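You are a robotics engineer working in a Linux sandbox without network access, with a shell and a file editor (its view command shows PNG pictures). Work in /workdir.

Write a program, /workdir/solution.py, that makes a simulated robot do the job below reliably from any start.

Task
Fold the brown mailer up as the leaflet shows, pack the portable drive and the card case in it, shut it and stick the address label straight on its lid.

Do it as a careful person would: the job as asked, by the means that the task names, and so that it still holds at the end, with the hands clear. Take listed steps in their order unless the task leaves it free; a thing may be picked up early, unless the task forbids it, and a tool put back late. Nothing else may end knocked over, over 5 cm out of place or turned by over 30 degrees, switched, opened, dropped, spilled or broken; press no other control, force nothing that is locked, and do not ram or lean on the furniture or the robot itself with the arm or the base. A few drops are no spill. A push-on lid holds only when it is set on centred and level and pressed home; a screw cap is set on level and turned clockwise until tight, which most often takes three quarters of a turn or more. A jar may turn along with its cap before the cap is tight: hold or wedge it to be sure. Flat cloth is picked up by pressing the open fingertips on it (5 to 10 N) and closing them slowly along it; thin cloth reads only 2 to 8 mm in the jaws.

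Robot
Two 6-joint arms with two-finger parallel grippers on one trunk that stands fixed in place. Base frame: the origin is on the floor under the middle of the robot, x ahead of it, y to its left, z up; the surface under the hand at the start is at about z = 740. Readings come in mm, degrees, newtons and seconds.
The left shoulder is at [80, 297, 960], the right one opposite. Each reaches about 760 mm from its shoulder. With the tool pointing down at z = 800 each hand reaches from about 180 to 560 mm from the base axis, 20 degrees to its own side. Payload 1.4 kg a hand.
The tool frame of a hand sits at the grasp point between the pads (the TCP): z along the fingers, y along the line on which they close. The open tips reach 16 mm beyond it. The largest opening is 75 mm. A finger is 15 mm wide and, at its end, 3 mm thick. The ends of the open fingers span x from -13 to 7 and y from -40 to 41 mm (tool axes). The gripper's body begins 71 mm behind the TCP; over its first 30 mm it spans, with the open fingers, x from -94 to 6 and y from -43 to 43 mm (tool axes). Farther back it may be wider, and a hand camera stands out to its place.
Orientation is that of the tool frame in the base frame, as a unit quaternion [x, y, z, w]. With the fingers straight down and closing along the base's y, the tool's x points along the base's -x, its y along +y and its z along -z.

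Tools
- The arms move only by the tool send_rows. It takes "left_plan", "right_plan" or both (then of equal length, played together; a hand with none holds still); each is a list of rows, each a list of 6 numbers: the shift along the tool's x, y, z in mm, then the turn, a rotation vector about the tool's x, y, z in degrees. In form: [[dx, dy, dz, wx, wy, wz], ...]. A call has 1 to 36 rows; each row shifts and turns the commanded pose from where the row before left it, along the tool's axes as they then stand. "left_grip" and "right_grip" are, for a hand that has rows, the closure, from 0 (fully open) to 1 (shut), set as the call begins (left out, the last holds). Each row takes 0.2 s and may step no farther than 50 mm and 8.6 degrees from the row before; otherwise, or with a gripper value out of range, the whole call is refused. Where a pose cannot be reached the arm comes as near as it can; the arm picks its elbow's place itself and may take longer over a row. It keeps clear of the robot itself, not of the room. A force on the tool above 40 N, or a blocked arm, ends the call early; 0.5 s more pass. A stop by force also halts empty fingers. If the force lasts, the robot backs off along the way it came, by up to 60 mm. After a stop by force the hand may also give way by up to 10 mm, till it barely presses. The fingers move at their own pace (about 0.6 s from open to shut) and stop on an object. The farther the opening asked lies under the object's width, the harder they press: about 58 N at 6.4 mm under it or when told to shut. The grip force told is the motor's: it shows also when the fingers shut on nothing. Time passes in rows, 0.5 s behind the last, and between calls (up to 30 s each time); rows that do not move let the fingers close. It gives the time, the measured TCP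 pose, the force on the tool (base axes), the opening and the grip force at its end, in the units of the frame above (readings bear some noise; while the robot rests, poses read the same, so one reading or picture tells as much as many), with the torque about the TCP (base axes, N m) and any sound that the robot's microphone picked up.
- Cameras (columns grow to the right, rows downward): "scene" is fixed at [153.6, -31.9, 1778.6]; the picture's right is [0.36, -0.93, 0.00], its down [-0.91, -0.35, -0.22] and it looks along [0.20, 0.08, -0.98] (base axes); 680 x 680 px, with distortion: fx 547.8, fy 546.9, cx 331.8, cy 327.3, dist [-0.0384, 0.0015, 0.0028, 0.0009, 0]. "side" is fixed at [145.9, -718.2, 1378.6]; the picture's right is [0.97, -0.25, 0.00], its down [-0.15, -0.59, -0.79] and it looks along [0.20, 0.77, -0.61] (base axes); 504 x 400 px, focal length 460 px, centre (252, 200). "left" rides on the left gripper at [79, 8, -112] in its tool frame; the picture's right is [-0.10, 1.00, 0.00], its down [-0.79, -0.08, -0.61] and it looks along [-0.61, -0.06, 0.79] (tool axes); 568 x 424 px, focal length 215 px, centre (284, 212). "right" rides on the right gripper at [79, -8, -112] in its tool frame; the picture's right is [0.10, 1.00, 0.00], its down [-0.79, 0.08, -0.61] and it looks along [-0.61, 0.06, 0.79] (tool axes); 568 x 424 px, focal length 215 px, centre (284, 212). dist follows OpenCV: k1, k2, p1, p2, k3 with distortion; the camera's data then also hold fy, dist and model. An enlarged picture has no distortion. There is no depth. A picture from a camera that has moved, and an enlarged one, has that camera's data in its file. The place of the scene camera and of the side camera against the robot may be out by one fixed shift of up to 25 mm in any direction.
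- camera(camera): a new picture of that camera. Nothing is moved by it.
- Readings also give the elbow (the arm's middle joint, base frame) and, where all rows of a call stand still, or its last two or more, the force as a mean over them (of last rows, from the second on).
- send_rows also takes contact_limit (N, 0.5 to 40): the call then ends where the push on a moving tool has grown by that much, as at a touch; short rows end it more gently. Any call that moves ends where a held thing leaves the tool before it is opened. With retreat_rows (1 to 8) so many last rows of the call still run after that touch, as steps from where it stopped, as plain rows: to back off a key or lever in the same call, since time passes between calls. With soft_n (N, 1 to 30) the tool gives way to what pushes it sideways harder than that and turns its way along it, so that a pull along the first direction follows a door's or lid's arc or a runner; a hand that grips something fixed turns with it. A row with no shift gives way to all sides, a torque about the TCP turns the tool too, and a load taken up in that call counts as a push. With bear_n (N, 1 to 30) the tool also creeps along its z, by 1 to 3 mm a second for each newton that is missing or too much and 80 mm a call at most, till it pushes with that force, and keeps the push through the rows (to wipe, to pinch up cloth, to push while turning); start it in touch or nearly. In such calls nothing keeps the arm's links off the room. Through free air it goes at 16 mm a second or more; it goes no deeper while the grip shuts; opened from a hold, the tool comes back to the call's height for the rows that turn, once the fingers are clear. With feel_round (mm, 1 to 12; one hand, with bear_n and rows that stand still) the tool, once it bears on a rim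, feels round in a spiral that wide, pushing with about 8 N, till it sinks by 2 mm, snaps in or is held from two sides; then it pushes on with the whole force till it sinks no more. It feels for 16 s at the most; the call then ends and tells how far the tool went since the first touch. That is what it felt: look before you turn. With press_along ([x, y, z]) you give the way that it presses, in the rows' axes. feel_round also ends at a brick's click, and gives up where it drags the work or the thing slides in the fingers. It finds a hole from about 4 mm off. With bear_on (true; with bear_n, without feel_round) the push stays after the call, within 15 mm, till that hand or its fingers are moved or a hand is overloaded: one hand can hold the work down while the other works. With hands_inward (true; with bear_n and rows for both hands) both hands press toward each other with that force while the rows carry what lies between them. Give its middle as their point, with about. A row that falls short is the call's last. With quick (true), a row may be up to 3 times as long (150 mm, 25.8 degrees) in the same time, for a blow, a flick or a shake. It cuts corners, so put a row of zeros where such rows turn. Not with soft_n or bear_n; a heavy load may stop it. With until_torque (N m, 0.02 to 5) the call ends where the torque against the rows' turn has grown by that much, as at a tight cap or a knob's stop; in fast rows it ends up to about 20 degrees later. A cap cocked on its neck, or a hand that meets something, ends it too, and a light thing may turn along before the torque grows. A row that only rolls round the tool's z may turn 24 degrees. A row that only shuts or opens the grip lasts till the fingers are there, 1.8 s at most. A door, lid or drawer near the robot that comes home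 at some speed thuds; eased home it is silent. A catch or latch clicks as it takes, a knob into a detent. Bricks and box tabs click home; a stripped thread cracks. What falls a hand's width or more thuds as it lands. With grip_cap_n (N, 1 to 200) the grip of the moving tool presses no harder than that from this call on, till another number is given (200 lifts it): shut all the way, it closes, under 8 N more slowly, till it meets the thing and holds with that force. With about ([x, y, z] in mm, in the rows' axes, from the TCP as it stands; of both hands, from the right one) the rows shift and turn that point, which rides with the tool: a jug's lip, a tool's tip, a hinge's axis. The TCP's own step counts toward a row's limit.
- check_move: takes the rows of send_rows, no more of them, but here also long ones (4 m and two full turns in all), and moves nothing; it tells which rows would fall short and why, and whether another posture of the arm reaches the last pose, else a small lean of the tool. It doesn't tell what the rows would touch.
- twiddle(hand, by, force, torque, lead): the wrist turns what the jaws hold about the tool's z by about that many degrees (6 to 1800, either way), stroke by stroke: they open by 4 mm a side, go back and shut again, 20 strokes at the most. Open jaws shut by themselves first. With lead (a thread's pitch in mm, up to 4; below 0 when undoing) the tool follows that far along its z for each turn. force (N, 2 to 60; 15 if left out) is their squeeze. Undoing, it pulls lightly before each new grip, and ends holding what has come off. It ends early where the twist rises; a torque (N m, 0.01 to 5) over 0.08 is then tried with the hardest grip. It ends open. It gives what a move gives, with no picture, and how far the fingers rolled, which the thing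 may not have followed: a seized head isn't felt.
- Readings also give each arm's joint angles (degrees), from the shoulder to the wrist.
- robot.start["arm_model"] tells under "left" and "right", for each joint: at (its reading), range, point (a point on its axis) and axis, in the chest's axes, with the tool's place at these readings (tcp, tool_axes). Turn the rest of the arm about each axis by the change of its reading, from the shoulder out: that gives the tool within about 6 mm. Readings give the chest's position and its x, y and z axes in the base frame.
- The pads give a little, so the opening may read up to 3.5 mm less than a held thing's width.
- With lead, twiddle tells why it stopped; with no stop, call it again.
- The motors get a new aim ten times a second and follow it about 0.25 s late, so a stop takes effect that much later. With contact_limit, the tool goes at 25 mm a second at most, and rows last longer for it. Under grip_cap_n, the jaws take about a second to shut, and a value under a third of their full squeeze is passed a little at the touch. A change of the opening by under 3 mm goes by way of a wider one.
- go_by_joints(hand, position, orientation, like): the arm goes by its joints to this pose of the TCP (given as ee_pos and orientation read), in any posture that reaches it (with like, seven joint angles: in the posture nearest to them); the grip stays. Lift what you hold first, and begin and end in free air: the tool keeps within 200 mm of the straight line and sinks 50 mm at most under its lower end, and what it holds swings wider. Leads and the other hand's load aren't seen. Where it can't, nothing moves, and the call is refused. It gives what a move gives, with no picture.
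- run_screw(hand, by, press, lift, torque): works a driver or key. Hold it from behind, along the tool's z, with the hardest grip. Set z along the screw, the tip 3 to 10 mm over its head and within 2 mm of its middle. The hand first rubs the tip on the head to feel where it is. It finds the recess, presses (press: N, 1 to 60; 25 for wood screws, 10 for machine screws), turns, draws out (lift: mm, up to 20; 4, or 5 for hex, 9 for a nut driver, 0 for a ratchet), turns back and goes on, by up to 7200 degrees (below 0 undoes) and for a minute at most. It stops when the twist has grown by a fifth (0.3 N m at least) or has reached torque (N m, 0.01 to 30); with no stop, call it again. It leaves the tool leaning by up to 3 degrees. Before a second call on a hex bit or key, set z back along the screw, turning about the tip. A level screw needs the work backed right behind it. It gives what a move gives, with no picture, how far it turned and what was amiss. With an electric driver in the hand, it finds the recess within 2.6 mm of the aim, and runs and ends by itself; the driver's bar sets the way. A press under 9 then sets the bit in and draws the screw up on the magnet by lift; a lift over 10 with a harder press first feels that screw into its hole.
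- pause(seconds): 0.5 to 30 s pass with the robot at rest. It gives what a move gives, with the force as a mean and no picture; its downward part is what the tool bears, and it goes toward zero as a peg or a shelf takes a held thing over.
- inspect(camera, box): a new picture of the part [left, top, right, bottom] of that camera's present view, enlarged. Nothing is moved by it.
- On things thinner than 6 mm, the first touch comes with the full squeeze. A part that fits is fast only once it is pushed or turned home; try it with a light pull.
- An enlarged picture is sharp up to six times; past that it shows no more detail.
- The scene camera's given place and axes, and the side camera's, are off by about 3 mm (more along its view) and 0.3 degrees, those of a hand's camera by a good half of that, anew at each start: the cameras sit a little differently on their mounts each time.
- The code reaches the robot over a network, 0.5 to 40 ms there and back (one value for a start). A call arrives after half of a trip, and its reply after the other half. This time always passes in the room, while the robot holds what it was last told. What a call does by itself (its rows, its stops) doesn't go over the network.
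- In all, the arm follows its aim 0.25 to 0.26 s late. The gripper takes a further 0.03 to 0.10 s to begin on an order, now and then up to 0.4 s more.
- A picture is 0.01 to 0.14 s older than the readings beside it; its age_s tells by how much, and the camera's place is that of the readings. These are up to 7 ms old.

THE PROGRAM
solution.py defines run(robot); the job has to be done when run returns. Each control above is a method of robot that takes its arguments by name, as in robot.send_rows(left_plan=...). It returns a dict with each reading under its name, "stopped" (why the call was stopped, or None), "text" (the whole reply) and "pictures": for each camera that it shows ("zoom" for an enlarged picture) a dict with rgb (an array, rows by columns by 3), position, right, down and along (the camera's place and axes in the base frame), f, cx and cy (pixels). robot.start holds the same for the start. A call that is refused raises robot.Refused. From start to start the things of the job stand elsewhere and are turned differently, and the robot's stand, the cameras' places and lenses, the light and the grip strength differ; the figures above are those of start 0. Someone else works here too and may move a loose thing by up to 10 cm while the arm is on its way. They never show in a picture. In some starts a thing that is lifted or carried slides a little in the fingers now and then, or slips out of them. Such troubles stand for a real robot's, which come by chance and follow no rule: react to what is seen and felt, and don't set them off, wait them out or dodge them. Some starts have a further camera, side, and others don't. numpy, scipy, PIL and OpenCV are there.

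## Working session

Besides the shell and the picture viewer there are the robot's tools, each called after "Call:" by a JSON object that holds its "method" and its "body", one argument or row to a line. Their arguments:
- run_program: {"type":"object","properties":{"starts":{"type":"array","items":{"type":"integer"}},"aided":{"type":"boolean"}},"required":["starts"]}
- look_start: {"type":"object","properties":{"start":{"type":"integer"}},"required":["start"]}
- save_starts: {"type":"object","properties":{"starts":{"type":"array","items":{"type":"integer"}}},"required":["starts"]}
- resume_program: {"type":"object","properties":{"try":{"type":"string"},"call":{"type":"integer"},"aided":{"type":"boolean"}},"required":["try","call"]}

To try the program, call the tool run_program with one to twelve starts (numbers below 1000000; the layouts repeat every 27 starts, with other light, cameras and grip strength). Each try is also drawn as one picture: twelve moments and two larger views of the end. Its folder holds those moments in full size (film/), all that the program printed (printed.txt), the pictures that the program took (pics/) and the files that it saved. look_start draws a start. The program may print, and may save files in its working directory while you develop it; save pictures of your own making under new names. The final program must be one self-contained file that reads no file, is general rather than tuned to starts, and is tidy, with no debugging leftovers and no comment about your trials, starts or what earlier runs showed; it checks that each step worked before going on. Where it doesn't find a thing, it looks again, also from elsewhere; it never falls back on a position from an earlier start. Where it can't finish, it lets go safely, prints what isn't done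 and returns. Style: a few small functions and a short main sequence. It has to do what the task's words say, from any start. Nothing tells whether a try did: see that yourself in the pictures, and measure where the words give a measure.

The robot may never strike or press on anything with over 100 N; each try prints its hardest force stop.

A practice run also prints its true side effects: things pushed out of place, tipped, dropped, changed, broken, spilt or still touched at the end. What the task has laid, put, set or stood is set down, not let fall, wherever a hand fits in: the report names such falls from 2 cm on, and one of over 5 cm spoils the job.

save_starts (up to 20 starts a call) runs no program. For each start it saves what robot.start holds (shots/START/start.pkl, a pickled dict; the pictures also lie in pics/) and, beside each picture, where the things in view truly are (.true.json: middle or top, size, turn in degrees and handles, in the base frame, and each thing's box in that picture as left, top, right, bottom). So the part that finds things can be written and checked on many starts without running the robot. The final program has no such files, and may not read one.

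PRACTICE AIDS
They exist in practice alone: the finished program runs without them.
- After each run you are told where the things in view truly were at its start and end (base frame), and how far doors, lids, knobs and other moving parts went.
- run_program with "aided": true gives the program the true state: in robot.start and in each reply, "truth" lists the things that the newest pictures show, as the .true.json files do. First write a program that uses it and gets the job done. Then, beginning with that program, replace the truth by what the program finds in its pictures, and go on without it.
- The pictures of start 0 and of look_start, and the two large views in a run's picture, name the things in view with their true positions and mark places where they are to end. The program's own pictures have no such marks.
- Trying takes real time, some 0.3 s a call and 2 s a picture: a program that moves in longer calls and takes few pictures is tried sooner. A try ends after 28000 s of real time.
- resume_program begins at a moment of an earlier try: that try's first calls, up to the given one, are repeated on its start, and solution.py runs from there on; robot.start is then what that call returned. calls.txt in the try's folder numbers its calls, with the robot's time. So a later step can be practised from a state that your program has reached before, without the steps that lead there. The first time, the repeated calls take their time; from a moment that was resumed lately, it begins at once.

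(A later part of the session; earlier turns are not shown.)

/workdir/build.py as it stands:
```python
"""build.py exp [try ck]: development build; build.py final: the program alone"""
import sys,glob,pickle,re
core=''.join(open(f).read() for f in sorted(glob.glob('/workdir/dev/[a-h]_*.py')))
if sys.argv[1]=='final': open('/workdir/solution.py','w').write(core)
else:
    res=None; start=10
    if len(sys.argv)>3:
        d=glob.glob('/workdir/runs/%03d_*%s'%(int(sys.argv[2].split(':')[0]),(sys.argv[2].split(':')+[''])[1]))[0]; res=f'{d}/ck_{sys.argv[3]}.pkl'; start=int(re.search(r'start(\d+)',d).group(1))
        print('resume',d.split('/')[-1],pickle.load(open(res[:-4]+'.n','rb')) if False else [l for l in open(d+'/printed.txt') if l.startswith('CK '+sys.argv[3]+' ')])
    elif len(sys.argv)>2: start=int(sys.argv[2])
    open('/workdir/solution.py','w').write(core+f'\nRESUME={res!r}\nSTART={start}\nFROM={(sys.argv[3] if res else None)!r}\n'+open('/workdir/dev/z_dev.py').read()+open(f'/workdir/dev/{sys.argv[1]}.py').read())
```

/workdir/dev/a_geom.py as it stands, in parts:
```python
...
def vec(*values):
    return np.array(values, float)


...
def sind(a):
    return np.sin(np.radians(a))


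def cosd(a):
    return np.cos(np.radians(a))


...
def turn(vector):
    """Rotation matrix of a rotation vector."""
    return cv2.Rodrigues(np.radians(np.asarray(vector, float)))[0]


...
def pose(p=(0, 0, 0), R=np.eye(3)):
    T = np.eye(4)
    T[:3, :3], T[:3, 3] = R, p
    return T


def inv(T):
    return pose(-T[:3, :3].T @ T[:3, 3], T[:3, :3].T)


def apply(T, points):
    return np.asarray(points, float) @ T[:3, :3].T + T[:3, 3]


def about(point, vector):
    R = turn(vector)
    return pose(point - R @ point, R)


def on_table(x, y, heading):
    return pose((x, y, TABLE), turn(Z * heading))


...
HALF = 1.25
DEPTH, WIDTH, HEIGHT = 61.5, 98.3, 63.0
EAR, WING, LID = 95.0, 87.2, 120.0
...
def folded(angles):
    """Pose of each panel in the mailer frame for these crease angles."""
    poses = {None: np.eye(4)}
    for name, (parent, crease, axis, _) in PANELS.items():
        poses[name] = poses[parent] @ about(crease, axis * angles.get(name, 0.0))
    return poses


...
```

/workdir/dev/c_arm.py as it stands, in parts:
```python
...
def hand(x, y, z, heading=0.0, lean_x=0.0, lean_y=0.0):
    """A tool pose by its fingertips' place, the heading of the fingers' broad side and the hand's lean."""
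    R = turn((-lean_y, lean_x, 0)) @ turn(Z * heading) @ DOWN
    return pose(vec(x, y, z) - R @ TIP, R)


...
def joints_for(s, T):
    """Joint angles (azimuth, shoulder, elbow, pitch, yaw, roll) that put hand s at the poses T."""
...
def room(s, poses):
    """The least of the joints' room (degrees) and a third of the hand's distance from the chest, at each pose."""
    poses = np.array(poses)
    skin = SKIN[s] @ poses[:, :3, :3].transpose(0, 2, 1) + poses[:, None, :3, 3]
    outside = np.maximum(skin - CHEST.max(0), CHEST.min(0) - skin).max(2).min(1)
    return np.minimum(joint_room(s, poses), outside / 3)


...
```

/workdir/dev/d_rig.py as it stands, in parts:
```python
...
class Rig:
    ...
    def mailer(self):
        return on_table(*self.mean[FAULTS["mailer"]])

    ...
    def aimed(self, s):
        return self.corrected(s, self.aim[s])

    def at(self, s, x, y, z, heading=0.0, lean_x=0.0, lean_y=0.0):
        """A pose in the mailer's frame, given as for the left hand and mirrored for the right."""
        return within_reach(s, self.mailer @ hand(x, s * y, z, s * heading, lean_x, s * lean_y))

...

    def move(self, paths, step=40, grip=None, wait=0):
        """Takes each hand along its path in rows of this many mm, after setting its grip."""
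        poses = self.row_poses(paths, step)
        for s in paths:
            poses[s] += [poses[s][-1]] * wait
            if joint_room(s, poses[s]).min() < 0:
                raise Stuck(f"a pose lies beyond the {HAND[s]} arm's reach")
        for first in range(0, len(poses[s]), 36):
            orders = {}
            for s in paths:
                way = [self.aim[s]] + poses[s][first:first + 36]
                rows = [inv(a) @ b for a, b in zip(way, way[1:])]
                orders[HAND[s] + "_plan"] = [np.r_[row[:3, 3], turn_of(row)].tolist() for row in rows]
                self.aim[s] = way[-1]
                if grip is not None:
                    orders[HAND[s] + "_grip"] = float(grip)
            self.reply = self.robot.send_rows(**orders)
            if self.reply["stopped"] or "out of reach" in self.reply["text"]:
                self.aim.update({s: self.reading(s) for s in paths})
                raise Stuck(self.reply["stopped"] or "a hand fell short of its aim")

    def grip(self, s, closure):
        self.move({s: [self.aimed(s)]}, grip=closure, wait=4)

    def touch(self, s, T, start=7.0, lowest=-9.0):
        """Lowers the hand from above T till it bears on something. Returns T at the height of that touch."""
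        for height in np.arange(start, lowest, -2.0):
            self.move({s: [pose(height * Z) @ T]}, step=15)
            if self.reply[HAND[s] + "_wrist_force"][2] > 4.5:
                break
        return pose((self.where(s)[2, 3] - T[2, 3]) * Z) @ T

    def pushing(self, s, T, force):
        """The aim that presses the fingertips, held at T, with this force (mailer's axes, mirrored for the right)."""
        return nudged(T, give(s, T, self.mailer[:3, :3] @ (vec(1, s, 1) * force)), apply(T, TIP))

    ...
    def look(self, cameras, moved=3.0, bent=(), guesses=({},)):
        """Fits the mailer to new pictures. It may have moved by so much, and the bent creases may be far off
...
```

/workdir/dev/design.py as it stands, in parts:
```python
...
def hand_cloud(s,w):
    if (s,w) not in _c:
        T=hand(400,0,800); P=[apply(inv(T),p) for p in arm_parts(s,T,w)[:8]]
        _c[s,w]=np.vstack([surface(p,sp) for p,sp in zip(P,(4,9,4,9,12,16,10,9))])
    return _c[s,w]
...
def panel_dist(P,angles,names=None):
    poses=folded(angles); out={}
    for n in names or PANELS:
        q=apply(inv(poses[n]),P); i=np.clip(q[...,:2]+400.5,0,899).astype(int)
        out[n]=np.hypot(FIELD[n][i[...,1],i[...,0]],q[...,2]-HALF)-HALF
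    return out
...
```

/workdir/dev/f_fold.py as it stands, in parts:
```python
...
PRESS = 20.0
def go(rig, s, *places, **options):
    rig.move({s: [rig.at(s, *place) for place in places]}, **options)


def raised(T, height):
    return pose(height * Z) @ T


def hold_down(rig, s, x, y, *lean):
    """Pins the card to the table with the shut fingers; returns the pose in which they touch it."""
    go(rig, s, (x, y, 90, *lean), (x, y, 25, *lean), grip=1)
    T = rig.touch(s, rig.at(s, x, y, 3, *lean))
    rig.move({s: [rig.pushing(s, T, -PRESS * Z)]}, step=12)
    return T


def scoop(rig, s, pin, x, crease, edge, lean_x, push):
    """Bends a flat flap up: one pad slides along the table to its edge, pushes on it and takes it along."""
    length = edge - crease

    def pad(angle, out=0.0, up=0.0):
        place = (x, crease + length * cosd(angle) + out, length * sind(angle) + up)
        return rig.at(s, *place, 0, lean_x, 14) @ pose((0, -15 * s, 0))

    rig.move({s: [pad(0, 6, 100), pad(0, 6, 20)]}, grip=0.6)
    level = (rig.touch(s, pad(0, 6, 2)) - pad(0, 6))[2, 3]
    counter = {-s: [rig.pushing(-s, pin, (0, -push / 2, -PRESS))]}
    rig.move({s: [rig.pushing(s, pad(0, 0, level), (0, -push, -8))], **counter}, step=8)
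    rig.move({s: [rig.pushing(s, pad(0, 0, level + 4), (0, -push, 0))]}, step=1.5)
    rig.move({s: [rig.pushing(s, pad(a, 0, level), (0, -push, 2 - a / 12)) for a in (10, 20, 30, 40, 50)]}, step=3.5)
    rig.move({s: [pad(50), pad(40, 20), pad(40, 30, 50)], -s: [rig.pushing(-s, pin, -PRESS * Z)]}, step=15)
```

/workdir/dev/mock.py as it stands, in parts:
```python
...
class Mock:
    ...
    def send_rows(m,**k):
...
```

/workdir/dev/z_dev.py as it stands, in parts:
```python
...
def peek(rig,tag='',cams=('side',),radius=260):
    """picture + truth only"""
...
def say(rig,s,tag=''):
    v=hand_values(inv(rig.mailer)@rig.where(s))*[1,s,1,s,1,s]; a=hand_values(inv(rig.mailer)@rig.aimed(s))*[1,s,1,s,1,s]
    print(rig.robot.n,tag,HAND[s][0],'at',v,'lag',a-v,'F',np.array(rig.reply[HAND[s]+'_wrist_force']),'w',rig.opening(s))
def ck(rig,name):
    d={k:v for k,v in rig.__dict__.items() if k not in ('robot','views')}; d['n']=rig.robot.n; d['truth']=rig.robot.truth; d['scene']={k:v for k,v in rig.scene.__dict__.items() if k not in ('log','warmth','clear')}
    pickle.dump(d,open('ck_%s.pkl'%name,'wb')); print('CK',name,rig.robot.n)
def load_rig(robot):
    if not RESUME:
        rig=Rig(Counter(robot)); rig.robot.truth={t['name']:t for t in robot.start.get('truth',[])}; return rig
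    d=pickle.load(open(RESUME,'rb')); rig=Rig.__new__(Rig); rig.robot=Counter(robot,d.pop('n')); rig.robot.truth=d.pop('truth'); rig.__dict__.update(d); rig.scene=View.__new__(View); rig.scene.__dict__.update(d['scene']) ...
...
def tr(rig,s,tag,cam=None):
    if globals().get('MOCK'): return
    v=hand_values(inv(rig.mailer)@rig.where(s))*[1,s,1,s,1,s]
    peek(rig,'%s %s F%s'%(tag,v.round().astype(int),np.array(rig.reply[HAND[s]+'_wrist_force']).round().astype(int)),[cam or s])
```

View /workdir/m.png

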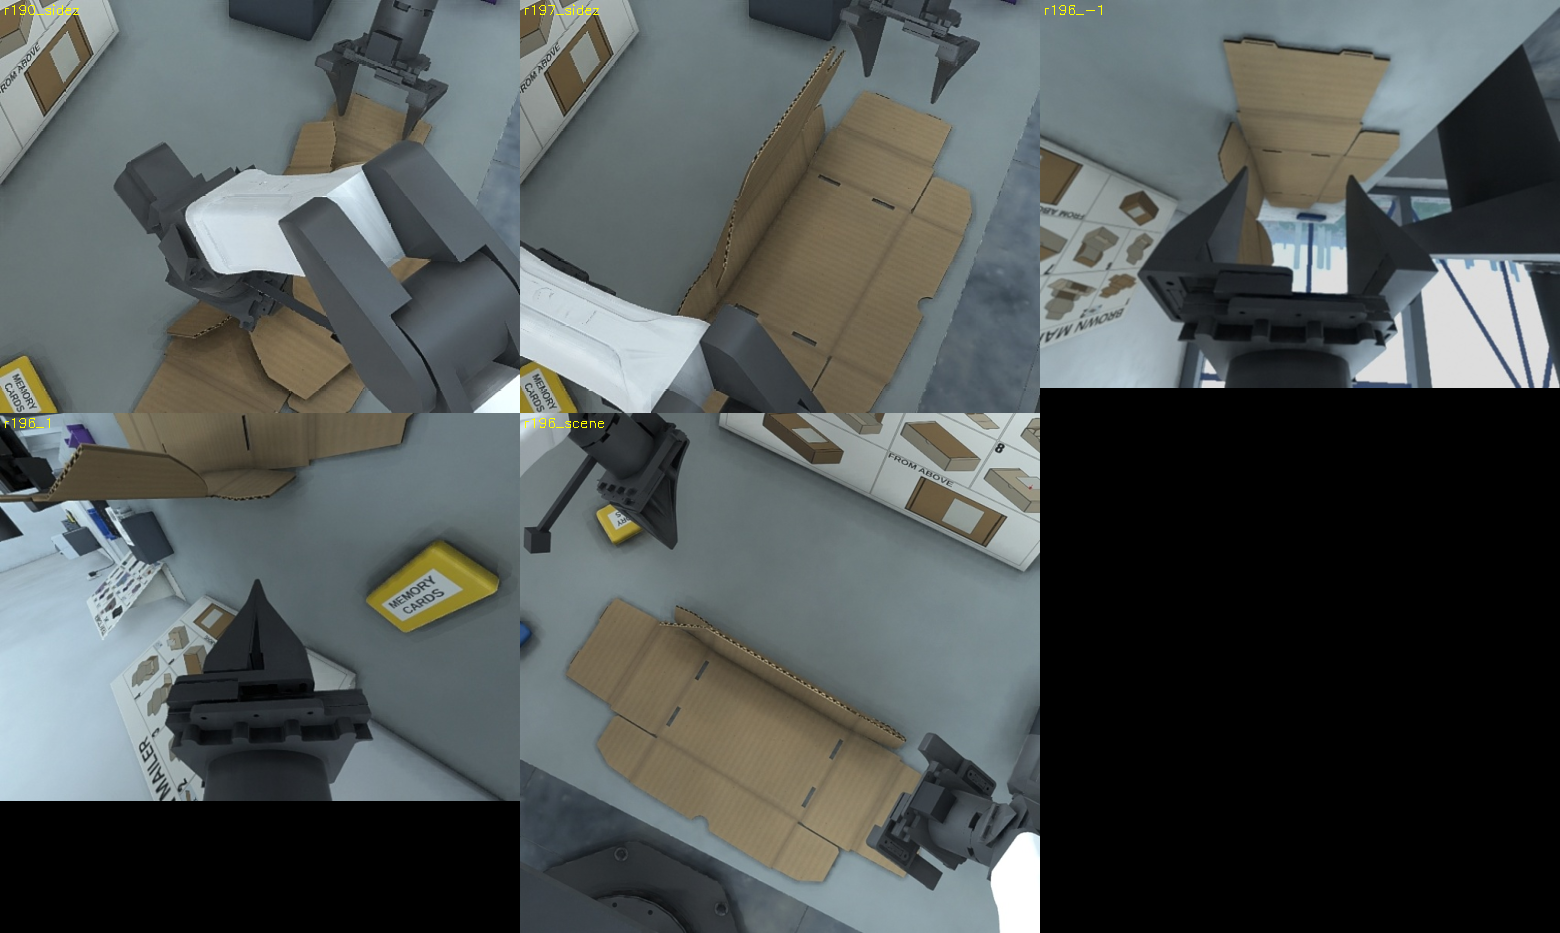

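```bash
cd /workdir
cat > dev/x3.py <<'E'
def run(robot):
    rig=load_rig(robot); s=1
    pin=hold_down(rig,-s,88,30,-90,-15,25)
    scoop(rig,s,pin,88,EAR,151.5,-8,9); peek(rig,'scooped',[s]); ck(rig,'ear')
    rig.move({-s:[pin,raised(pin,40)]})
    go(rig,-s,(-15,60,40,-90,-15,25),grip=0.3)
    pin=rig.touch(-s,rig.at(-s,-15,60,3,-90,-15,25)); rig.move({-s:[rig.pushing(-s,pin,-PRESS*Z)]},step=12); say(rig,-s,'pin')
    def P(t,r,v,lx,ly,f=0,n=6): return rig.pushing(s,rig.at(s,DEPTH+r*cosd(t),v,r*sind(t)+4*(t<1),0,lx,ly),(-n*sind(t),-f,n*cosd(t)*(t>1)))
    rig.move({s:[raised(P(0,50,165,-10,48),50),P(0,50,160,-10,48)]},grip=1); ck(rig,'earin')
    for w in ((0,50,110,-10,48,0),(0,50,94,-10,48,4),(8,50,93,-10,48,5),(16,50,92,-10,48,5),(30,50,88,-12,48,4),(45,50,85,-15,48,3),(60,50,83,-15,48,2)):
        rig.move({s:[P(*w)]},step=5); tr(rig,s,str(w[0]),s)
    peek(rig,'up',['sidez'])
E
python3 build.py x3 18 cal && python3 dev/mock.py
```

```text
resume 018_start10 ['CK cal 20\n']
CK ear 29
CK earin 34
mock ok: 33 s, 21 calls
```

Call:
{"method": "resume_program", "body": {
  "try": "018_start10",
  "call": 20,
  "aided": true
}}

```text
start 10: the program ran to its end; ended at 79 s after 44 calls; force stops 0; side effects: rp box is still touched; picture: runs/038_start10/film.png
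truly, at the start (base frame, mm): brown mailer middle [397.0, -44.0, 741.0], turned -90.0 degrees; portable drive middle [362.0, 283.0, 749.0], turned -15.0 degrees; brown mailer inside top [401.0, -44.0, 743.0], turned -90.0 degrees; card case middle [584.0, 210.0, 748.0], turned 147.0 degrees; address label middle [527.0, -394.0, 815.0], turned -88.0 degrees; brown mailer right front ear middle [304.0, -166.0, 741.0], turned to -0.0 degrees (shut 90.0, open 0.0); brown mailer front wall middle [304.0, -44.0, 741.0], turned to 0.0 degrees (shut 90.0, open 0.0); brown mailer right outer wall middle [396.0, -174.0, 741.0], turned to 0.0 degrees (shut 90.0, open 0.0); brown mailer right wall top middle [396.0, -209.0, 741.0], turned to 0.0 degrees (shut 90.0, open 0.0); brown mailer right inner wall middle [395.0, -243.0, 741.0], turned to 0.0 degrees (shut 90.0, open 0.0); brown mailer right back ear middle [488.0, -167.0, 741.0], turned to 0.0 degrees (shut 90.0, open 0.0); brown mailer back wall middle [490.0, -45.0, 741.0], turned to -0.0 degrees (shut 90.0, open 0.0); brown mailer left front ear middle [306.0, 79.0, 741.0], turned to -0.0 degrees (shut 90.0, open 0.0); brown mailer left outer wall middle [397.0, 86.0, 741.0], turned to 0.0 degrees (shut 90.0, open 0.0); brown mailer left wall top middle [397.0, 121.0, 741.0], turned to 0.0 degrees (shut 90.0, open 0.0); brown mailer right lid wing middle [581.0, -156.0, 741.0], turned to 0.0 degrees (shut 90.0, open 0.0)
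truly, at the end (base frame, mm): brown mailer middle [407.0, -50.0, 741.0], turned -96.0 degrees; portable drive middle [362.0, 283.0, 749.0], turned -15.0 degrees; brown mailer inside top [411.0, -51.0, 743.0], turned -96.0 degrees; card case middle [584.0, 210.0, 748.0], turned 147.0 degrees; address label middle [527.0, -394.0, 815.0], turned -88.0 degrees; brown mailer left back ear middle [511.0, 50.0, 764.0], turned to 54.7 degrees (shut 90.0, open 0.0); brown mailer right outer wall middle [393.0, -179.0, 742.0], turned to 0.2 degrees (shut 90.0, open 0.0); brown mailer left outer wall middle [422.0, 79.0, 742.0], turned to 0.1 degrees (shut 90.0, open 0.0); brown mailer right front ear middle [303.0, -162.0, 742.0], turned to 0.1 degrees (shut 90.0, open 0.0); brown mailer front wall middle [315.0, -40.0, 742.0], turned to 0.5 degrees (shut 90.0, open 0.0); brown mailer left wall top middle [426.0, 114.0, 742.0], turned to -0.0 degrees (shut 90.0, open 0.0); brown mailer right wall top middle [389.0, -214.0, 742.0], turned to -0.0 degrees (shut 90.0, open 0.0); brown mailer back wall middle [500.0, -61.0, 742.0], turned to 0.4 degrees (shut 90.0, open 0.0); brown mailer left inner wall middle [429.0, 148.0, 742.0], turned to -0.0 degrees (shut 90.0, open 0.0); brown mailer right back ear middle [485.0, -182.0, 742.0], turned to 0.1 degrees (shut 90.0, open 0.0); brown mailer right inner wall middle [386.0, -248.0, 742.0], turned to -0.0 degrees (shut 90.0, open 0.0)
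truly, parts that move: brown mailer right front ear turns from 90 (shut) to 0 (open) degrees: -0 at the start, -0 to 0.1 on the way, 0.1 at the end; brown mailer front wall turns from 90 (shut) to 0 (open) degrees: 0 at the start, 0 to 0.5 on the way, 0.5 at the end; brown mailer right outer wall turns from 90 (shut) to 0 (open) degrees: 0 at the start, 0 to 0.2 on the way, 0.2 at the end; brown mailer right wall top turns from 90 (shut) to 0 (open) degrees: 0 at the start, 0 to 0 on the way, -0 at the end; brown mailer right inner wall turns from 90 (shut) to 0 (open) degrees: 0 at the start, 0 to 0 on the way, -0 at the end; brown mailer right back ear turns from 90 (shut) to 0 (open) degrees: 0 at the start, 0 to 0.1 on the way, 0.1 at the end; brown mailer back wall turns from 90 (shut) to 0 (open) degrees: -0 at the start, -0 to 4.6 on the way, 0.4 at the end; brown mailer left front ear turns from 90 (shut) to 0 (open) degrees: -0 at the start, -0 to -0 on the way, -0 at the end
43 scooped  box [395.9 -43.7  -0.3] true 398 -43 742 0 t0 beL=0/9
CK ear 43
48 pin r at [-19.4  62.4   5.2 -88.5 -14.2  24.4] lag [-26.6  17.1 -15.9   1.3   5.4  -3.8] F [-1.3 -2.6 25.9] w 51.7
CK earin 49
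51 0 [114 115   1   0 -11  46] F[1 1 1]  box [395.9 -43.7  -0.3] true 404 -48 741 -4 t0 beL=9/35
53 0 [111  92   5   0 -10  48] F[-4  3  1]  box [395.9 -43.7  -0.3] true 404 -48 741 -4 t0 beL=35/57
55 8 [114  86  11   0 -10  50] F[ 4  2 -5]  box [395.9 -43.7  -0.3] true 407 -50 742 -6 t0 back=-0/5 beL=57/63
57 16 [107  79  26   0  -9  52] F[ 2  2 -2]  box [395.9 -43.7  -0.3] true 407 -50 741 -6 t0 back=5/0 beL=63/98
59 30 [97 75 38  0 -9 52] F[ 4 -1 -2]  box [395.9 -43.7  -0.3] true 407 -50 741 -6 t0 beL=98/103
61 45 [ 85  73  45   0 -11  52] F[ 4 -1 -1]  box [395.9 -43.7  -0.3] true 407 -50 741 -6 t0 beL=103/104
63 60 [ 69  72  48   0 -10  51] F[ 2  0 -1]  box [395.9 -43.7  -0.3] true 407 -50 741 -6 t0 beL=104/55
64 up  box [395.9 -43.7  -0.3] true 407 -50 741 -6 t0 beL=55/55
```

```bash
cd /workdir && python3 - <<'E'
p='dev/f_fold.py'; t=open(p).read()
a=t.index('def hold_down'); b=t.index('def scoop')
t=t[:a]+'''def hold_down(rig, s, x, y, *lean, grip=1.0, force=PRESS):
    """Pins the card to the table with the fingertips; returns the pose in which they touch it."""
    go(rig, s, (x, y, 70, *lean), (x, y, 25, *lean), grip=grip)
    T = rig.touch(s, rig.at(s, x, y, 3, *lean))
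    rig.move({s: [rig.pushing(s, T, -force * Z)]}, step=12)
    return T


def let_up(rig, s, pin):
    rig.move({s: [pin, raised(pin, 12)]}, step=10)
    rig.move({s: [raised(pin, 70)]})


'''+t[b:]
open(p,'w').write(t)
E
cat > dev/x3.py <<'E'
def run(robot):
    rig=load_rig(robot); s=1
    def P(c,t,r,v,lx,ly,n=0): return rig.pushing(s,rig.at(s,c+r*cosd(t),v,r*sind(t)+4*(t<1),0,lx,ly),(-n*sind(t),0,n*cosd(t)*(t>1)))
    def F(t,v=103): return P(-DEPTH,t,258,v,-10+t/4,48,1.5*(t>0))
    pin=hold_down(rig,-s,-95,30,-90,0,15,force=16)
    rig.move({s:[raised(F(0,165),50),F(0,160)]},grip=1); rig.move({s:[F(0)]},step=10); tr(rig,s,'in','side')
    for t in (8,20,40,60):
        rig.move({s:[F(t)]},step=10); tr(rig,s,str(t),'side')
    rig.move({s:[F(45),F(28)]},step=15); let_up(rig,-s,pin); tr(rig,s,'free','side')
    rig.move({s:[F(15),F(0),F(0,165),raised(F(0,165),60)]},step=15)
    rig.look([s,-s,'scene'],bent=['front',('wing',s)],guesses=({'front':25},)); ck(rig,'tipped')
    pin=hold_down(rig,-s,5,50,-90,-15,25,force=16)
    def B(t,r=135,v=103): return P(DEPTH,t,r,v,-10+t/5,48,2*(t>0))
    rig.move({s:[B(0,v=160)]}); rig.move({s:[B(0)]},step=10)
    for t in (12,30,50,70,90):
        rig.move({s:[B(t)]},step=10); tr(rig,s,str(t),'side')
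    rig.move({s:[B(70),B(50),B(30),B(30,v=180)]},step=15); let_up(rig,-s,pin)
    rig.look([s,-s,'scene'],bent=['back',('wing',s)],guesses=({'back':40},)); ck(rig,'back1')
E
python3 build.py x3 30 wing && python3 dev/mock.py
```

```text
resume 030_start10 ['CK wing 45\n']
CK tipped 58
CK back1 71
mock ok: 44 s, 26 calls
```

Call:
{"method": "resume_program", "body": {
  "try": "030_start10",
  "call": 45,
  "aided": true
}}

```text
start 10: the program ran to its end; ended at 119 s after 54 calls; force stops 0; side effects: none; picture: runs/039_start10/film.png
truly, at the start (base frame, mm): brown mailer middle [397.0, -44.0, 741.0], turned -90.0 degrees; portable drive middle [362.0, 283.0, 749.0], turned -15.0 degrees; brown mailer inside top [401.0, -44.0, 743.0], turned -90.0 degrees; card case middle [584.0, 210.0, 748.0], turned 147.0 degrees; address label middle [527.0, -394.0, 815.0], turned -88.0 degrees; brown mailer right front ear middle [304.0, -166.0, 741.0], turned to -0.0 degrees (shut 90.0, open 0.0); brown mailer front wall middle [304.0, -44.0, 741.0], turned to 0.0 degrees (shut 90.0, open 0.0); brown mailer right outer wall middle [396.0, -174.0, 741.0], turned to 0.0 degrees (shut 90.0, open 0.0); brown mailer right wall top middle [396.0, -209.0, 741.0], turned to 0.0 degrees (shut 90.0, open 0.0); brown mailer right inner wall middle [395.0, -243.0, 741.0], turned to 0.0 degrees (shut 90.0, open 0.0); brown mailer right back ear middle [488.0, -167.0, 741.0], turned to 0.0 degrees (shut 90.0, open 0.0); brown mailer back wall middle [490.0, -45.0, 741.0], turned to -0.0 degrees (shut 90.0, open 0.0); brown mailer left front ear middle [306.0, 79.0, 741.0], turned to -0.0 degrees (shut 90.0, open 0.0); brown mailer left outer wall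 middle [397.0, 86.0, 741.0], turned to 0.0 degrees (shut 90.0, open 0.0); brown mailer left wall top middle [397.0, 121.0, 741.0], turned to 0.0 degrees (shut 90.0, open 0.0); brown mailer right lid wing middle [581.0, -156.0, 741.0], turned to 0.0 degrees (shut 90.0, open 0.0)
truly, at the end (base frame, mm): brown mailer middle [389.0, -63.0, 742.0], turned -93.0 degrees; portable drive middle [362.0, 283.0, 749.0], turned -15.0 degrees; brown mailer inside top [393.0, -63.0, 743.0], turned -93.0 degrees; card case middle [584.0, 210.0, 748.0], turned 147.0 degrees; address label middle [527.0, -394.0, 815.0], turned -88.0 degrees; brown mailer left lid wing middle [579.0, 36.0, 756.0], turned to 30.9 degrees (shut 90.0, open 0.0); brown mailer right outer wall middle [383.0, -193.0, 742.0], turned to 0.3 degrees (shut 90.0, open 0.0); brown mailer left back ear middle [486.0, 55.0, 742.0], turned to 0.1 degrees (shut 90.0, open 0.0); brown mailer front wall middle [299.0, -58.0, 753.0], turned to 21.1 degrees (shut 90.0, open 0.0); brown mailer right front ear middle [294.0, -181.0, 753.0], turned to 0.8 degrees (shut 90.0, open 0.0); brown mailer right wall top middle [381.0, -227.0, 742.0], turned to -0.0 degrees (shut 90.0, open 0.0); brown mailer back wall middle [482.0, -67.0, 742.0], turned to 1.3 degrees (shut 90.0, open 0.0); brown mailer right back ear middle [475.0, -189.0, 742.0], turned to 0.4 degrees (shut 90.0, open 0.0); brown mailer right inner wall middle [380.0, -262.0, 742.0], turned to -0.0 degrees (shut 90.0, open 0.0); brown mailer left inner wall middle [398.0, 136.0, 742.0], turned to -0.0 degrees (shut 90.0, open 0.0); brown mailer left wall top middle [397.0, 102.0, 742.0], turned to -0.0 degrees (shut 90.0, open 0.0)
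truly, parts that move: brown mailer right front ear turns from 90 (shut) to 0 (open) degrees: -0 at the start, -0 to 0.9 on the way, 0.8 at the end; brown mailer front wall turns from 90 (shut) to 0 (open) degrees: 0 at the start, 0 to 49 on the way, 21.1 at the end; brown mailer right outer wall turns from 90 (shut) to 0 (open) degrees: 0 at the start, 0 to 0.6 on the way, 0.3 at the end; brown mailer right wall top turns from 90 (shut) to 0 (open) degrees: 0 at the start, 0 to 0 on the way, -0 at the end; brown mailer right inner wall turns from 90 (shut) to 0 (open) degrees: 0 at the start, 0 to 0 on the way, -0 at the end; brown mailer right back ear turns from 90 (shut) to 0 (open) degrees: 0 at the start, 0 to 0.4 on the way, 0.4 at the end; brown mailer back wall turns from 90 (shut) to 0 (open) degrees: -0 at the start, -0 to 15.8 on the way, 1.3 at the end; brown mailer left front ear turns from 90 (shut) to 0 (open) degrees: -0 at the start, -0 to -0 on the way, 0 at the end
57 in [199 107   4   0 -10  47] F[2 1 0]  box [398.1 -43.5  -0.1] true 401 -46 742 -2 t0 wL=20/33
59 8 [192 104  35  -1  -9  48] F[-7  2  0]  box [398.1 -43.5  -0.1] true 401 -46 746 -2 t5 front=0/5 wL=33/41
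61 20 [178 103  87   0  -6  48] F[-6  1 -1]  box [398.1 -43.5  -0.1] true 400 -46 755 -2 t13 front=5/12 back=2/5 wL=41/48
63 40 [134 105 161   0   0  47] F[-3  2 -2]  box [398.1 -43.5  -0.1] true 393 -46 773 -2 t30 front=12/30 back=5/8 wL=48/50
65 60 [ 66 105 219   0   5  47] F[ 5  1 -1]  box [398.1 -43.5  -0.1] true 380 -46 789 -2 t49 front=30/49 back=8/8 lid=3/4 wL=50/55
69 free [165 102 124  -1  -4  48] F[-3  0  0]  box [398.1 -43.5  -0.1] true 391 -53 771 -2 t23 front=49/22 back=8/2 lid=4/2 wL=55/33
73 look[1, -1, 'scene'] q0.92 box [387.8 -63.1  -2.6] true 388 -63 742 -3 t0 front=20/21 wL=28/28
CK tipped 73
85 12 [193 102  26  -2 -10  48] F[ 1  1 -2]  box [387.8 -63.1  -2.6] true 389 -63 741 -3 t0 front=20/21 back=-0/4 wL=28/51
87 30 [177 104  63  -1  -7  47] F[ 1  1 -2]  box [387.8 -63.1  -2.6] true 389 -63 741 -3 t0 front=21/21 back=4/16 lid=1/7 wL=51/53
89 50 [145 100 104   0   0  49] F[ 4 -1 -1]  box [387.8 -63.1  -2.6] true 389 -63 741 -3 t0 front=21/21 back=16/1 lid=7/0 wL=53/31
91 70 [103 101 128   1   5  48] F[ 5  0 -2]  box [387.8 -63.1  -2.6] true 389 -63 741 -3 t0 front=21/21 wL=31/31
93 90 [ 55 103 135   1   9  48] F[3 0 0]  box [387.8 -63.1  -2.6] true 389 -63 741 -3 t0 front=21/21 wL=31/?
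99 look[1, -1, 'scene'] q0.39 box [387.8 -63.1  -2.6] true 389 -63 742 -3 t0 front=21/21 wL=31/31
CK back1 99
```

```bash
cd /workdir && cat > t.py <<'E'
exec(open('dev/design.py').read())
s=1
def G(B,ang,psi,u=197): return B@folded(ang)['wing',s]@about(vec(u,100,0),Z*psi)@hand(u,100,HALF,0,0,90)
W=('wing',1)
for x0,y0 in ((290,-60),(320,40),(400,-60),(400,50),(450,-60),(450,30)):
  B=on_table(x0,y0,0)
  for psi in (0,15,30):
    way=[{W:38},{'front':0,W:38}]
    tip=[B@about(vec(-DEPTH,0,HALF),-Y*t)@inv(B)@G(B,{W:w},psi) for t,w in ((0,38),(25,30),(55,20))]
    back=[G(B,{'back':t,W:w},psi) for t,w in ((30,20),(60,0),(90,-12),(120,0),(140,0))]
    print(x0,y0,psi,room(s,tip+back).round(), [round(apply(T,hand_cloud(s,0))[:,2].min()-740) for T in back])
  print(joints_for(s,np.array(tip+back)).round())if x0==400 else 0
E
python3 t.py
```

```text
290 -60 0 [ 38.  36.  34.  26.   6.  -0. -32. -59.] [41, 18, 34, 26, 18]
290 -60 15 [ 46.  45.   7.  18. -42. -87. -87. -93.] [17, -7, -4, -6, -7]
290 -60 30 [  49.   15.  -30.  -11.  -58.  -89. -108.  -59.] [-4, -31, -32, -31, -25]
320 40 0 [ 36.  28.  16.  17. -46. -62. -32. -12.] [41, 18, 34, 26, 18]
320 40 15 [ 39.  31.   7.  21. -69. -67. -42. -20.] [17, -7, -4, -6, -7]
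320 40 30 [ 47.  21. -38.  -7. -69. -80. -52. -33.] [-4, -31, -32, -31, -25]
400 -60 0 [-41.  34.  29.  24.   7. -62.  -7. -25.] [41, 18, 34, 26, 18]
400 -60 15 [  39.   41.   19.   32.  -22. -115.  -76.  -91.] [17, -7, -4, -6, -7]
400 -60 30 [  55.   33.  -13.   11.  -35. -118.  -93.  -73.] [-4, -31, -32, -31, -25]
[[ -14.   63.   83.  -17.   33.  -45.]
 [ -14.   48.  110.  -55.   35.  -46.]
 [ -15.   41.  132. -101.   40.  -46.]
 [ -12.   66.  101.  -77.   43.  -54.]
 [ -10.   85.   81. -123.   54.  -75.]
 [ -11.   95.   57.  206.   60.  -92.]
 [ -13.   87.   85.  181.   64.  -65.]
 [ -13.   90.   81.  161.   69.  -66.]]
400 50 0 [-46.  28.  16.  17. -72. -62. -32. -12.] [41, 18, 34, 26, 18]
400 50 15 [ 39.  30.  16.  20. -51. -90. -59. -38.] [17, -7, -4, -6, -7]
400 50 30 [  46.   35.  -24.   10.  -51. -103.  -71.  -51.] [-4, -31, -32, -31, -25]
[[  -1.   61.   87.  -12.   42.  -34.]
 [   1.   46.  113.  -53.   49.  -41.]
 [   3.   43.  133. -112.   57.  -56.]
 [   2.   66.  103.  -78.   57.  -54.]
 [   4.   90.   73. -139.   62.  -97.]
 [   3.   99.   45.  191.   57. -119.]
 [   5.   87.   78.  159.   57.  -98.]
 [   5.   87.   80.  139.   56.  -96.]]
450 -60 0 [-92.  19.  28.  19.   6. -74.   3. -13.] [41, 18, 34, 26, 18]
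450 -60 15 [ -19.   40.   25.   31.  -10. -139.  -70.  -88.] [17, -7, -4, -6, -7]
450 -60 30 [  44.   42.   -5.   22.  -23. -141. -104.  -84.] [-4, -31, -32, -31, -25]
450 30 0 [-94.  13.  18.  -3. -85. -74. -33. -19.] [41, 18, 34, 26, 18]
450 30 15 [ -17.   32.   22.   22.  -28. -112.  -77.  -54.] [17, -7, -4, -6, -7]
450 30 30 [  47.   41.  -13.   20.  -33. -125.  -87.  -67.] [-4, -31, -32, -31, -25]
```

```bash
cd /workdir && cat > t.py <<'E'
exec(open('dev/design.py').read())
s=1; W=('wing',1)
def G(B,ang,psi,u=197,v=112): return B@folded(ang)[W]@about(vec(u,v,0),Z*psi)@pose((u,v,HALF),hand(0,0,0,0,0,90)[:3,:3])
Bs=[on_table(x,y,0) for x,y in ((290,-70),(320,50),(400,-60),(400,50),(450,-60),(450,30))]
C=hand_cloud(s,3); C=C[C[:,2]<-8][::3]
for kind,t in (('tip',0),('tip',25),('tip',50),('back',30),('back',60),('back',90),('back',105),('back',120)):
  print(kind,t,'rows w, cols psi=',list(range(-90,46,15)))
  for w in (-10,10,25,40,60,80):
    row=[]
    for psi in range(-90,46,15):
        ang={W:w,'back':t*(kind=='back')}; M=about(vec(-DEPTH,0,HALF),-Y*t*(kind=='tip'))
        r=min(room(s,[G(B@M,ang,psi)])[0] for B in Bs)
        Q=apply(G(np.eye(4),ang,psi),C); d=min([v.min() for k,v in panel_dist(Q,ang).items() if k!=W]+[apply(M,Q)[:,2].min()])
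        row.append('   .' if r<0 else '   x' if d<5 else '%4d'%r)
    print('  %3d'%w,''.join(row))
E
python3 t.py
```

```text
tip 0 rows w, cols psi= [-90, -75, -60, -45, -30, -15, 0, 15, 30, 45]
  -10    .   .   .   .   .   .   .   .   .   .
   10    .   .   .   .   .   .   .   .   x   .
   25    .   .   .   .   .   .   .   .   x   x
   40    .   .   .   .   .   .   .   .  38  30
   60    .   .   .   .   .   .   .   .  23  52
   80    .   .   .   .   .   .   .   .   .  38
tip 25 rows w, cols psi= [-90, -75, -60, -45, -30, -15, 0, 15, 30, 45]
  -10    .   .   .   .   .   .   .   .   .   .
   10    .   .   .   .   .   .   .  11   .   .
   25    .   .   .   .   .   .   .  25   9   .
   40    .   .   .   .   .   .  19  41  30   4
   60    .   .   .   .   .   .   1  45  39  22
   80    .   .   .   .   .   .   .  38  41  32
tip 50 rows w, cols psi= [-90, -75, -60, -45, -30, -15, 0, 15, 30, 45]
  -10    .   .   .   .   .   .   .   .   .   .
   10    .   .   .   .   .   .   5   .   .   .
   25    .   .   .   .   .  27  21  19   .   .
   40    .   .   .   .   .  35  30  25   3   .
   60    .   .   .   .   7  29  21  21  12   .
   80    .   .   .   .   .  28  20  17  17   .
back 30 rows w, cols psi= [-90, -75, -60, -45, -30, -15, 0, 15, 30, 45]
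  -10    .   .   .   .   .   .   .   .   .   .
   10    .   .   .   .   .   .   .   2   .   .
   25    .   .   .   .   .   .  18  24   .   .
   40    .   .   .   .   .   .  32  41  13   .
   60    .   .   .   .   .   .  31  46  33   1
   80    .   .   .   .   .   .   .  44  38  14
back 60 rows w, cols psi= [-90, -75, -60, -45, -30, -15, 0, 15, 30, 45]
  -10    .   .   .   .   .   .   .   .   .   .
   10    .   .   .   .   .  13   4   .   .   .
   25    .   .   .   .  21  27  21   .   .   .
   40    .   .   .   .  41  42  31   .   .   .
   60    .   .   .   .  35  30  26   8   .   .
   80    .   .   .   .  29  24  24  18   .   .
back 90 rows w, cols psi= [-90, -75, -60, -45, -30, -15, 0, 15, 30, 45]
  -10    .   .   x  16  10   .   .   .   .   .
   10    .   x   x  44  30  15   .   .   .   .
   25    .   x   x  37  28  17   .   .   .   .
   40    .   x   x  22  20   9   .   .   .   .
   60    .   x   x   x   8   2   .   .   .   .
   80    .   x   x   x   0   6   .   .   .   .
back 105 rows w, cols psi= [-90, -75, -60, -45, -30, -15, 0, 15, 30, 45]
  -10    x   x   x  25  14   .   .   .   .   .
   10    x   x   x  27  20  13   .   .   .   .
   25    x   x   x  18   9   .   .   .   .   .
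   40    x   x   x  10   0   .   .   .   .   .
   60    x   x   .   .   .   .   .   .   .   .
   80    x   x   .   .   .   .   .   .   .   .
back 120 rows w, cols psi= [-90, -75, -60, -45, -30, -15, 0, 15, 30, 45]
  -10    x   x   x  13  14   .   .   .   .   .
   10    x   x   x   6   3   .   .   .   .   .
   25    x   x   x   .   .   .   .   .   .   .
   40    x   .   .   .   .   .   .   .   .   .
   60    x   .   .   .   .   .   .   .   .   .
   80    .   .   .   .   .   .   .   .   .   .
```

```bash
cd /workdir && python3 - <<'E'
p='dev/d_rig.py'; t=open(p).read()
t=t.replace("def move(self, paths, step=40, grip=None, wait=0):","def move(self, paths, step=40, grip=None, wait=0, **extra):").replace("self.robot.send_rows(**orders)","self.robot.send_rows(**orders, **extra)")
t=t.replace('''    def grip(self, s, closure):
        self.move({s: [self.aimed(s)]}, grip=closure, wait=4)''','''    def grip(self, s, closure, force=200):
        self.move({s: [self.aimed(s)]}, grip=closure, wait=5, grip_cap_n=force)''')
open(p,'w').write(t)
E
cat > dev/x3.py <<'E'
def wing_pinch(rig,s,tipped,back,wing,swivel):
    T=about(vec(-DEPTH,0,HALF),-Y*tipped)@folded({'back':back,('wing',s):wing})['wing',s]
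    return rig.mailer@T@pose((197,113*s,HALF),turn(Z*swivel*s)@hand(0,0,0,0,0,90*s)[:3,:3])
def behind(rig,s,t,r,v,ly=45,n=0):
    return rig.pushing(s,rig.at(s,DEPTH+r*cosd(t),v,r*sind(t),0,8,ly),(-n*sind(t),0,n*cosd(t)))
def run(robot):
    rig=load_rig(robot); s=1
    pin=hold_down(rig,-s,-95,30,-90,0,15,force=16)
    T=wing_pinch(rig,s,0,0,38,22)@pose((0,-7*s,0)); out=pose(rig.mailer[:3,1]*50*s)@T
    print(apply(T,[(0,15,16),(0,-15,16)])-rig.mailer[:3,3])
    rig.move({s:[raised(out,60),out]},grip=0.6); rig.move({s:[T]},step=10); tr(rig,s,'in','side')
    rig.grip(s,1,15); say(rig,s,'pinch')
    for w in ((10,0,36,20),(30,0,33,10),(55,0,30,-5)):
        rig.move({s:[wing_pinch(rig,s,*w)]},step=12); tr(rig,s,str(w),'side')
    rig.move({s:[wing_pinch(rig,s,*w) for w in ((40,0,32,4),(25,0,33,10))]},step=20); let_up(rig,-s,pin)
    rig.move({s:[wing_pinch(rig,s,*w) for w in ((12,0,35,15),(0,5,36,20))]},step=20)
    rig.look([-s,'scene'],bent=['front','back',('wing',s)],guesses=({'front':25,'back':5,('wing',s):36},)); ck(rig,'tipped')
    pin=hold_down(rig,-s,5,50,-90,-15,25,force=18)
    for w in ((0,15,34,15),(0,30,32,8),(0,45,28,-2),(0,60,22,-15),(0,75,12,-27),(0,90,0,-37)):
        rig.move({s:[wing_pinch(rig,s,*w)]},step=12); tr(rig,s,str(w),'side')
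    rig.move({-s:[pin,raised(pin,12)]},step=10); go(rig,-s,(-20,120,60,-70,-10,30),(0,230,80,-20,0,35))
    for w in ((0,105,-8,-38),(0,120,-10,-38)):
        rig.move({s:[wing_pinch(rig,s,*w)]},step=12); tr(rig,s,str(w),'side')
    rig.look([-s,'scene'],bent=['back','lid',('wing',s)],guesses=({'back':120,('wing',s):-10},)); ck(rig,'held')
    rig.move({-s:[behind(rig,-s,90,75,220),behind(rig,-s,90,60,60),behind(rig,-s,118,52,60,n=4)]},step=20); tr(rig,-s,'over','side')
    rig.grip(s,0.6); rig.move({s:[rig.aimed(s)@pose((0,0,-70))]})
    for t,n in ((135,6),(150,9),(165,12),(175,12)):
        rig.move({-s:[behind(rig,-s,t,52,60,40,n)]},step=6); tr(rig,-s,str(t),'side')
    rig.move({-s:[behind(rig,-s,t,r,60) for t,r in ((150,52),(120,55),(90,60),(60,65))]},step=10); rig.move({-s:[behind(rig,-s,60,65,200)]})
    rig.look([s,-s,'scene'],bent=['back','lid',('back ear',1),('back ear',-1)],guesses=({'back':82,('wing',s):0},)); ck(rig,'back2')
    peek(rig,'end',['sidez'])
E
python3 build.py x3 30 wing && python3 dev/mock.py
```

```text
resume 030_start10 ['CK wing 45\n']
[[203.1 100.5   1.7]
 [203.1  82.   25.3]]
CK tipped 58
CK held 71
  NEAR run 701 {'roomr': 8}
  NEAR run 705 {'roomr': 4}
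CK back2 80
mock ok: 55 s, 35 calls
```

```bash
cd /workdir && sed -i 's/197,113\*s/197,117*s/' dev/x3.py && python3 build.py x3 30 wing
```

```text
resume 030_start10 ['CK wing 45\n']
```

Call:
{"method": "resume_program", "body": {
  "try": "030_start10",
  "call": 45,
  "aided": true
}}

```text
start 10: the program ran to its end; ended at 132 s after 71 calls; force stops 0; side effects: none; picture: runs/040_start10/film.png
truly, at the start (base frame, mm): brown mailer middle [397.0, -44.0, 741.0], turned -90.0 degrees; portable drive middle [362.0, 283.0, 749.0], turned -15.0 degrees; brown mailer inside top [401.0, -44.0, 743.0], turned -90.0 degrees; card case middle [584.0, 210.0, 748.0], turned 147.0 degrees; address label middle [527.0, -394.0, 815.0], turned -88.0 degrees; brown mailer right front ear middle [304.0, -166.0, 741.0], turned to -0.0 degrees (shut 90.0, open 0.0); brown mailer front wall middle [304.0, -44.0, 741.0], turned to 0.0 degrees (shut 90.0, open 0.0); brown mailer right outer wall middle [396.0, -174.0, 741.0], turned to 0.0 degrees (shut 90.0, open 0.0); brown mailer right wall top middle [396.0, -209.0, 741.0], turned to 0.0 degrees (shut 90.0, open 0.0); brown mailer right inner wall middle [395.0, -243.0, 741.0], turned to 0.0 degrees (shut 90.0, open 0.0); brown mailer right back ear middle [488.0, -167.0, 741.0], turned to 0.0 degrees (shut 90.0, open 0.0); brown mailer back wall middle [490.0, -45.0, 741.0], turned to -0.0 degrees (shut 90.0, open 0.0); brown mailer left front ear middle [306.0, 79.0, 741.0], turned to -0.0 degrees (shut 90.0, open 0.0); brown mailer left outer wall middle [397.0, 86.0, 741.0], turned to 0.0 degrees (shut 90.0, open 0.0); brown mailer left wall top middle [397.0, 121.0, 741.0], turned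 to 0.0 degrees (shut 90.0, open 0.0); brown mailer right lid wing middle [581.0, -156.0, 741.0], turned to 0.0 degrees (shut 90.0, open 0.0)
truly, at the end (base frame, mm): brown mailer middle [302.0, -60.0, 741.0], turned -81.0 degrees; portable drive middle [362.0, 283.0, 749.0], turned -15.0 degrees; brown mailer inside top [306.0, -60.0, 743.0], turned -81.0 degrees; card case middle [584.0, 210.0, 748.0], turned 147.0 degrees; address label middle [527.0, -394.0, 815.0], turned -88.0 degrees; brown mailer left lid wing middle [411.0, 67.0, 847.0], turned to 12.4 degrees (shut 90.0, open 0.0); label feeder middle [565.0, -393.0, 777.0], turned -88.0 degrees; brown mailer left back ear middle [361.0, 73.0, 766.0], turned to 0.1 degrees (shut 90.0, open 0.0); brown mailer lid middle [431.0, -41.0, 843.0], turned to 0.8 degrees (shut 90.0, open 0.0); brown mailer tuck flap middle [479.0, -33.0, 916.0], turned to -0.5 degrees (shut 90.0, open 0.0); brown mailer right lid wing middle [448.0, -150.0, 844.0], turned to -1.2 degrees (shut 90.0, open 0.0); brown mailer right back ear middle [397.0, -170.0, 767.0], turned to 1.4 degrees (shut 90.0, open 0.0); brown mailer right inner wall middle [332.0, -257.0, 743.0], turned to 1.1 degrees (shut 90.0, open 0.0); brown mailer left outer wall middle [282.0, 68.0, 742.0], turned to 0.0 degrees (shut 90.0, open 0.0); brown mailer left wall top middle [277.0, 103.0, 742.0], turned to 0.1 degrees (shut 90.0, open 0.0); brown mailer back wall middle [380.0, -48.0, 768.0], turned to 55.5 degrees (shut 90.0, open 0.0)
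truly, parts that move: brown mailer right front ear turns from 90 (shut) to 0 (open) degrees: -0 at the start, -0 to 1 on the way, 1 at the end; brown mailer front wall turns from 90 (shut) to 0 (open) degrees: 0 at the start, 0 to 49.2 on the way, 21 at the end; brown mailer right outer wall turns from 90 (shut) to 0 (open) degrees: 0 at the start, 0 to 1.9 on the way, 0.2 at the end; brown mailer right wall top turns from 90 (shut) to 0 (open) degrees: 0 at the start, 0 to 1.2 on the way, 1.1 at the end; brown mailer right inner wall turns from 90 (shut) to 0 (open) degrees: 0 at the start, 0 to 1.1 on the way, 1.1 at the end; brown mailer right back ear turns from 90 (shut) to 0 (open) degrees: 0 at the start, 0 to 1.9 on the way, 1.4 at the end; brown mailer back wall turns from 90 (shut) to 0 (open) degrees: -0 at the start, -0 to 112.7 on the way, 55.5 at the end; brown mailer left front ear turns from 90 (shut) to 0 (open) degrees: -0 at the start, -0 to -0 on the way, 0 at the end
 front=0/8 wL=23/37
62 (30, 0, 33, 10) [164 101 133 -11 -32  59] F[ 1 -1 -3]  box [398.1 -43.5  -0.1] true 395 -46 768 -2 t25 front=8/25 back=2/5 wL=37/35
64 (55, 0, 30, -5) [ 85 102 213 -34 -28  62] F[ 3  1 -1]  box [398.1 -43.5  -0.1] true 379 -45 789 -2 t50 front=25/49 back=5/5 wL=35/34
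70 look[-1, 'scene'] q0.88 box [417.2 -77.1   7.4] true 419 -78 741 7 t0 front=22/21 back=6/2 lid=-0/8 wL=32/34
CK tipped 70
80 (0, 15, 34, 15) [191 103  38   1 -27  56] F[ 3  3 -2]  box [417.2 -77.1   7.4] true 420 -78 741 7 t0 front=22/21 back=6/6 lid=-0/8 wL=32/35
82 (0, 30, 32, 8) [179 104  68 -10 -29  59] F[ 3  0 -3]  box [417.2 -77.1   7.4] true 420 -78 741 7 t0 front=21/21 back=6/19 lid=8/8 wL=35/34
84 (0, 45, 28, -2) [157 105  94 -26 -24  63] F[ 2  1 -1]  box [417.2 -77.1   7.4] true 420 -78 741 7 t0 front=21/21 back=19/33 lid=8/9 wL=34/32
86 (0, 60, 22, -15) [129 106 113 -45 -16  63] F[ 4  4 -1]  box [417.2 -77.1   7.4] true 421 -78 741 7 t0 front=21/21 back=33/48 lid=9/11 wL=32/26
88 (0, 75, 12, -27) [101 107 124 -67  -7  60] F[3 4 3]  box [417.2 -77.1   7.4] true 422 -79 741 6 t0 front=21/21 back=48/64 lid=11/12 wL=26/17
90 (0, 90, 0, -37) [ 71 110 127 -89  -3  52] F[1 7 4]  box [417.2 -77.1   7.4] true 423 -79 741 6 t0 front=21/21 back=64/80 lid=12/12 wL=17/5
94 (0, 105, -8, -38) [  30  101  127 -105   -3   53] F[1 0 3]  box [417.2 -77.1   7.4] true 397 -90 741 -1 t0 front=21/? back=80/? lid=12/10 wL=5/0
96 (0, 120, -10, -38) [   1   99  117 -115  -12   53] F[ 2 -1  0]  box [417.2 -77.1   7.4] true 399 -97 741 -2 t0 front=21/? back=80/? lid=10/9
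98 look[-1, 'scene'] q0.93 box [397.4 -96.2  -1.8] true 399 -97 742 -2 t0 front=21/? back=111/? lid=10/9
CK held 98
100 over [32 63 42  0  9 44] F[3 0 0]  box [397.4 -96.2  -1.8] true 387 -97 741 -8 t0 front=21/? back=111/113 lid=10/7
104 135 [16 65 33  0 10 38] F[3 0 0]  box [397.4 -96.2  -1.8] true 338 -48 759 5 t14 front=21/? back=113/75 lid=7/3 wL=3/10
106 150 [ 7 68 18 -1 10 37] F[0 0 1]  box [397.4 -96.2  -1.8] true 328 -45 757 4 t8 front=21/? back=75/78 lid=3/4 wL=10/9
108 165 [ 6 72  0 -2  9 35] F[ 0 -1  5]  box [397.4 -96.2  -1.8] true 300 -61 742 7 t0 front=21/? back=78/61 lid=4/1 wL=9/12
110 175 [ 6 72 -2 -2  8 36] F[ 0 -7 16]  box [397.4 -96.2  -1.8] true 299 -60 741 7 t0 front=21/? back=61/58 wL=12/12
115 look[1, -1, 'scene'] q0.04 box [397.4 -96.2  -1.8] true 302 -60 741 9 t0 front=21/? back=58/56 wL=12/12
CK back2 115
116 end  box [397.4 -96.2  -1.8] true 302 -60 741 9 t0 front=21/? back=58/56 wL=12/12
```

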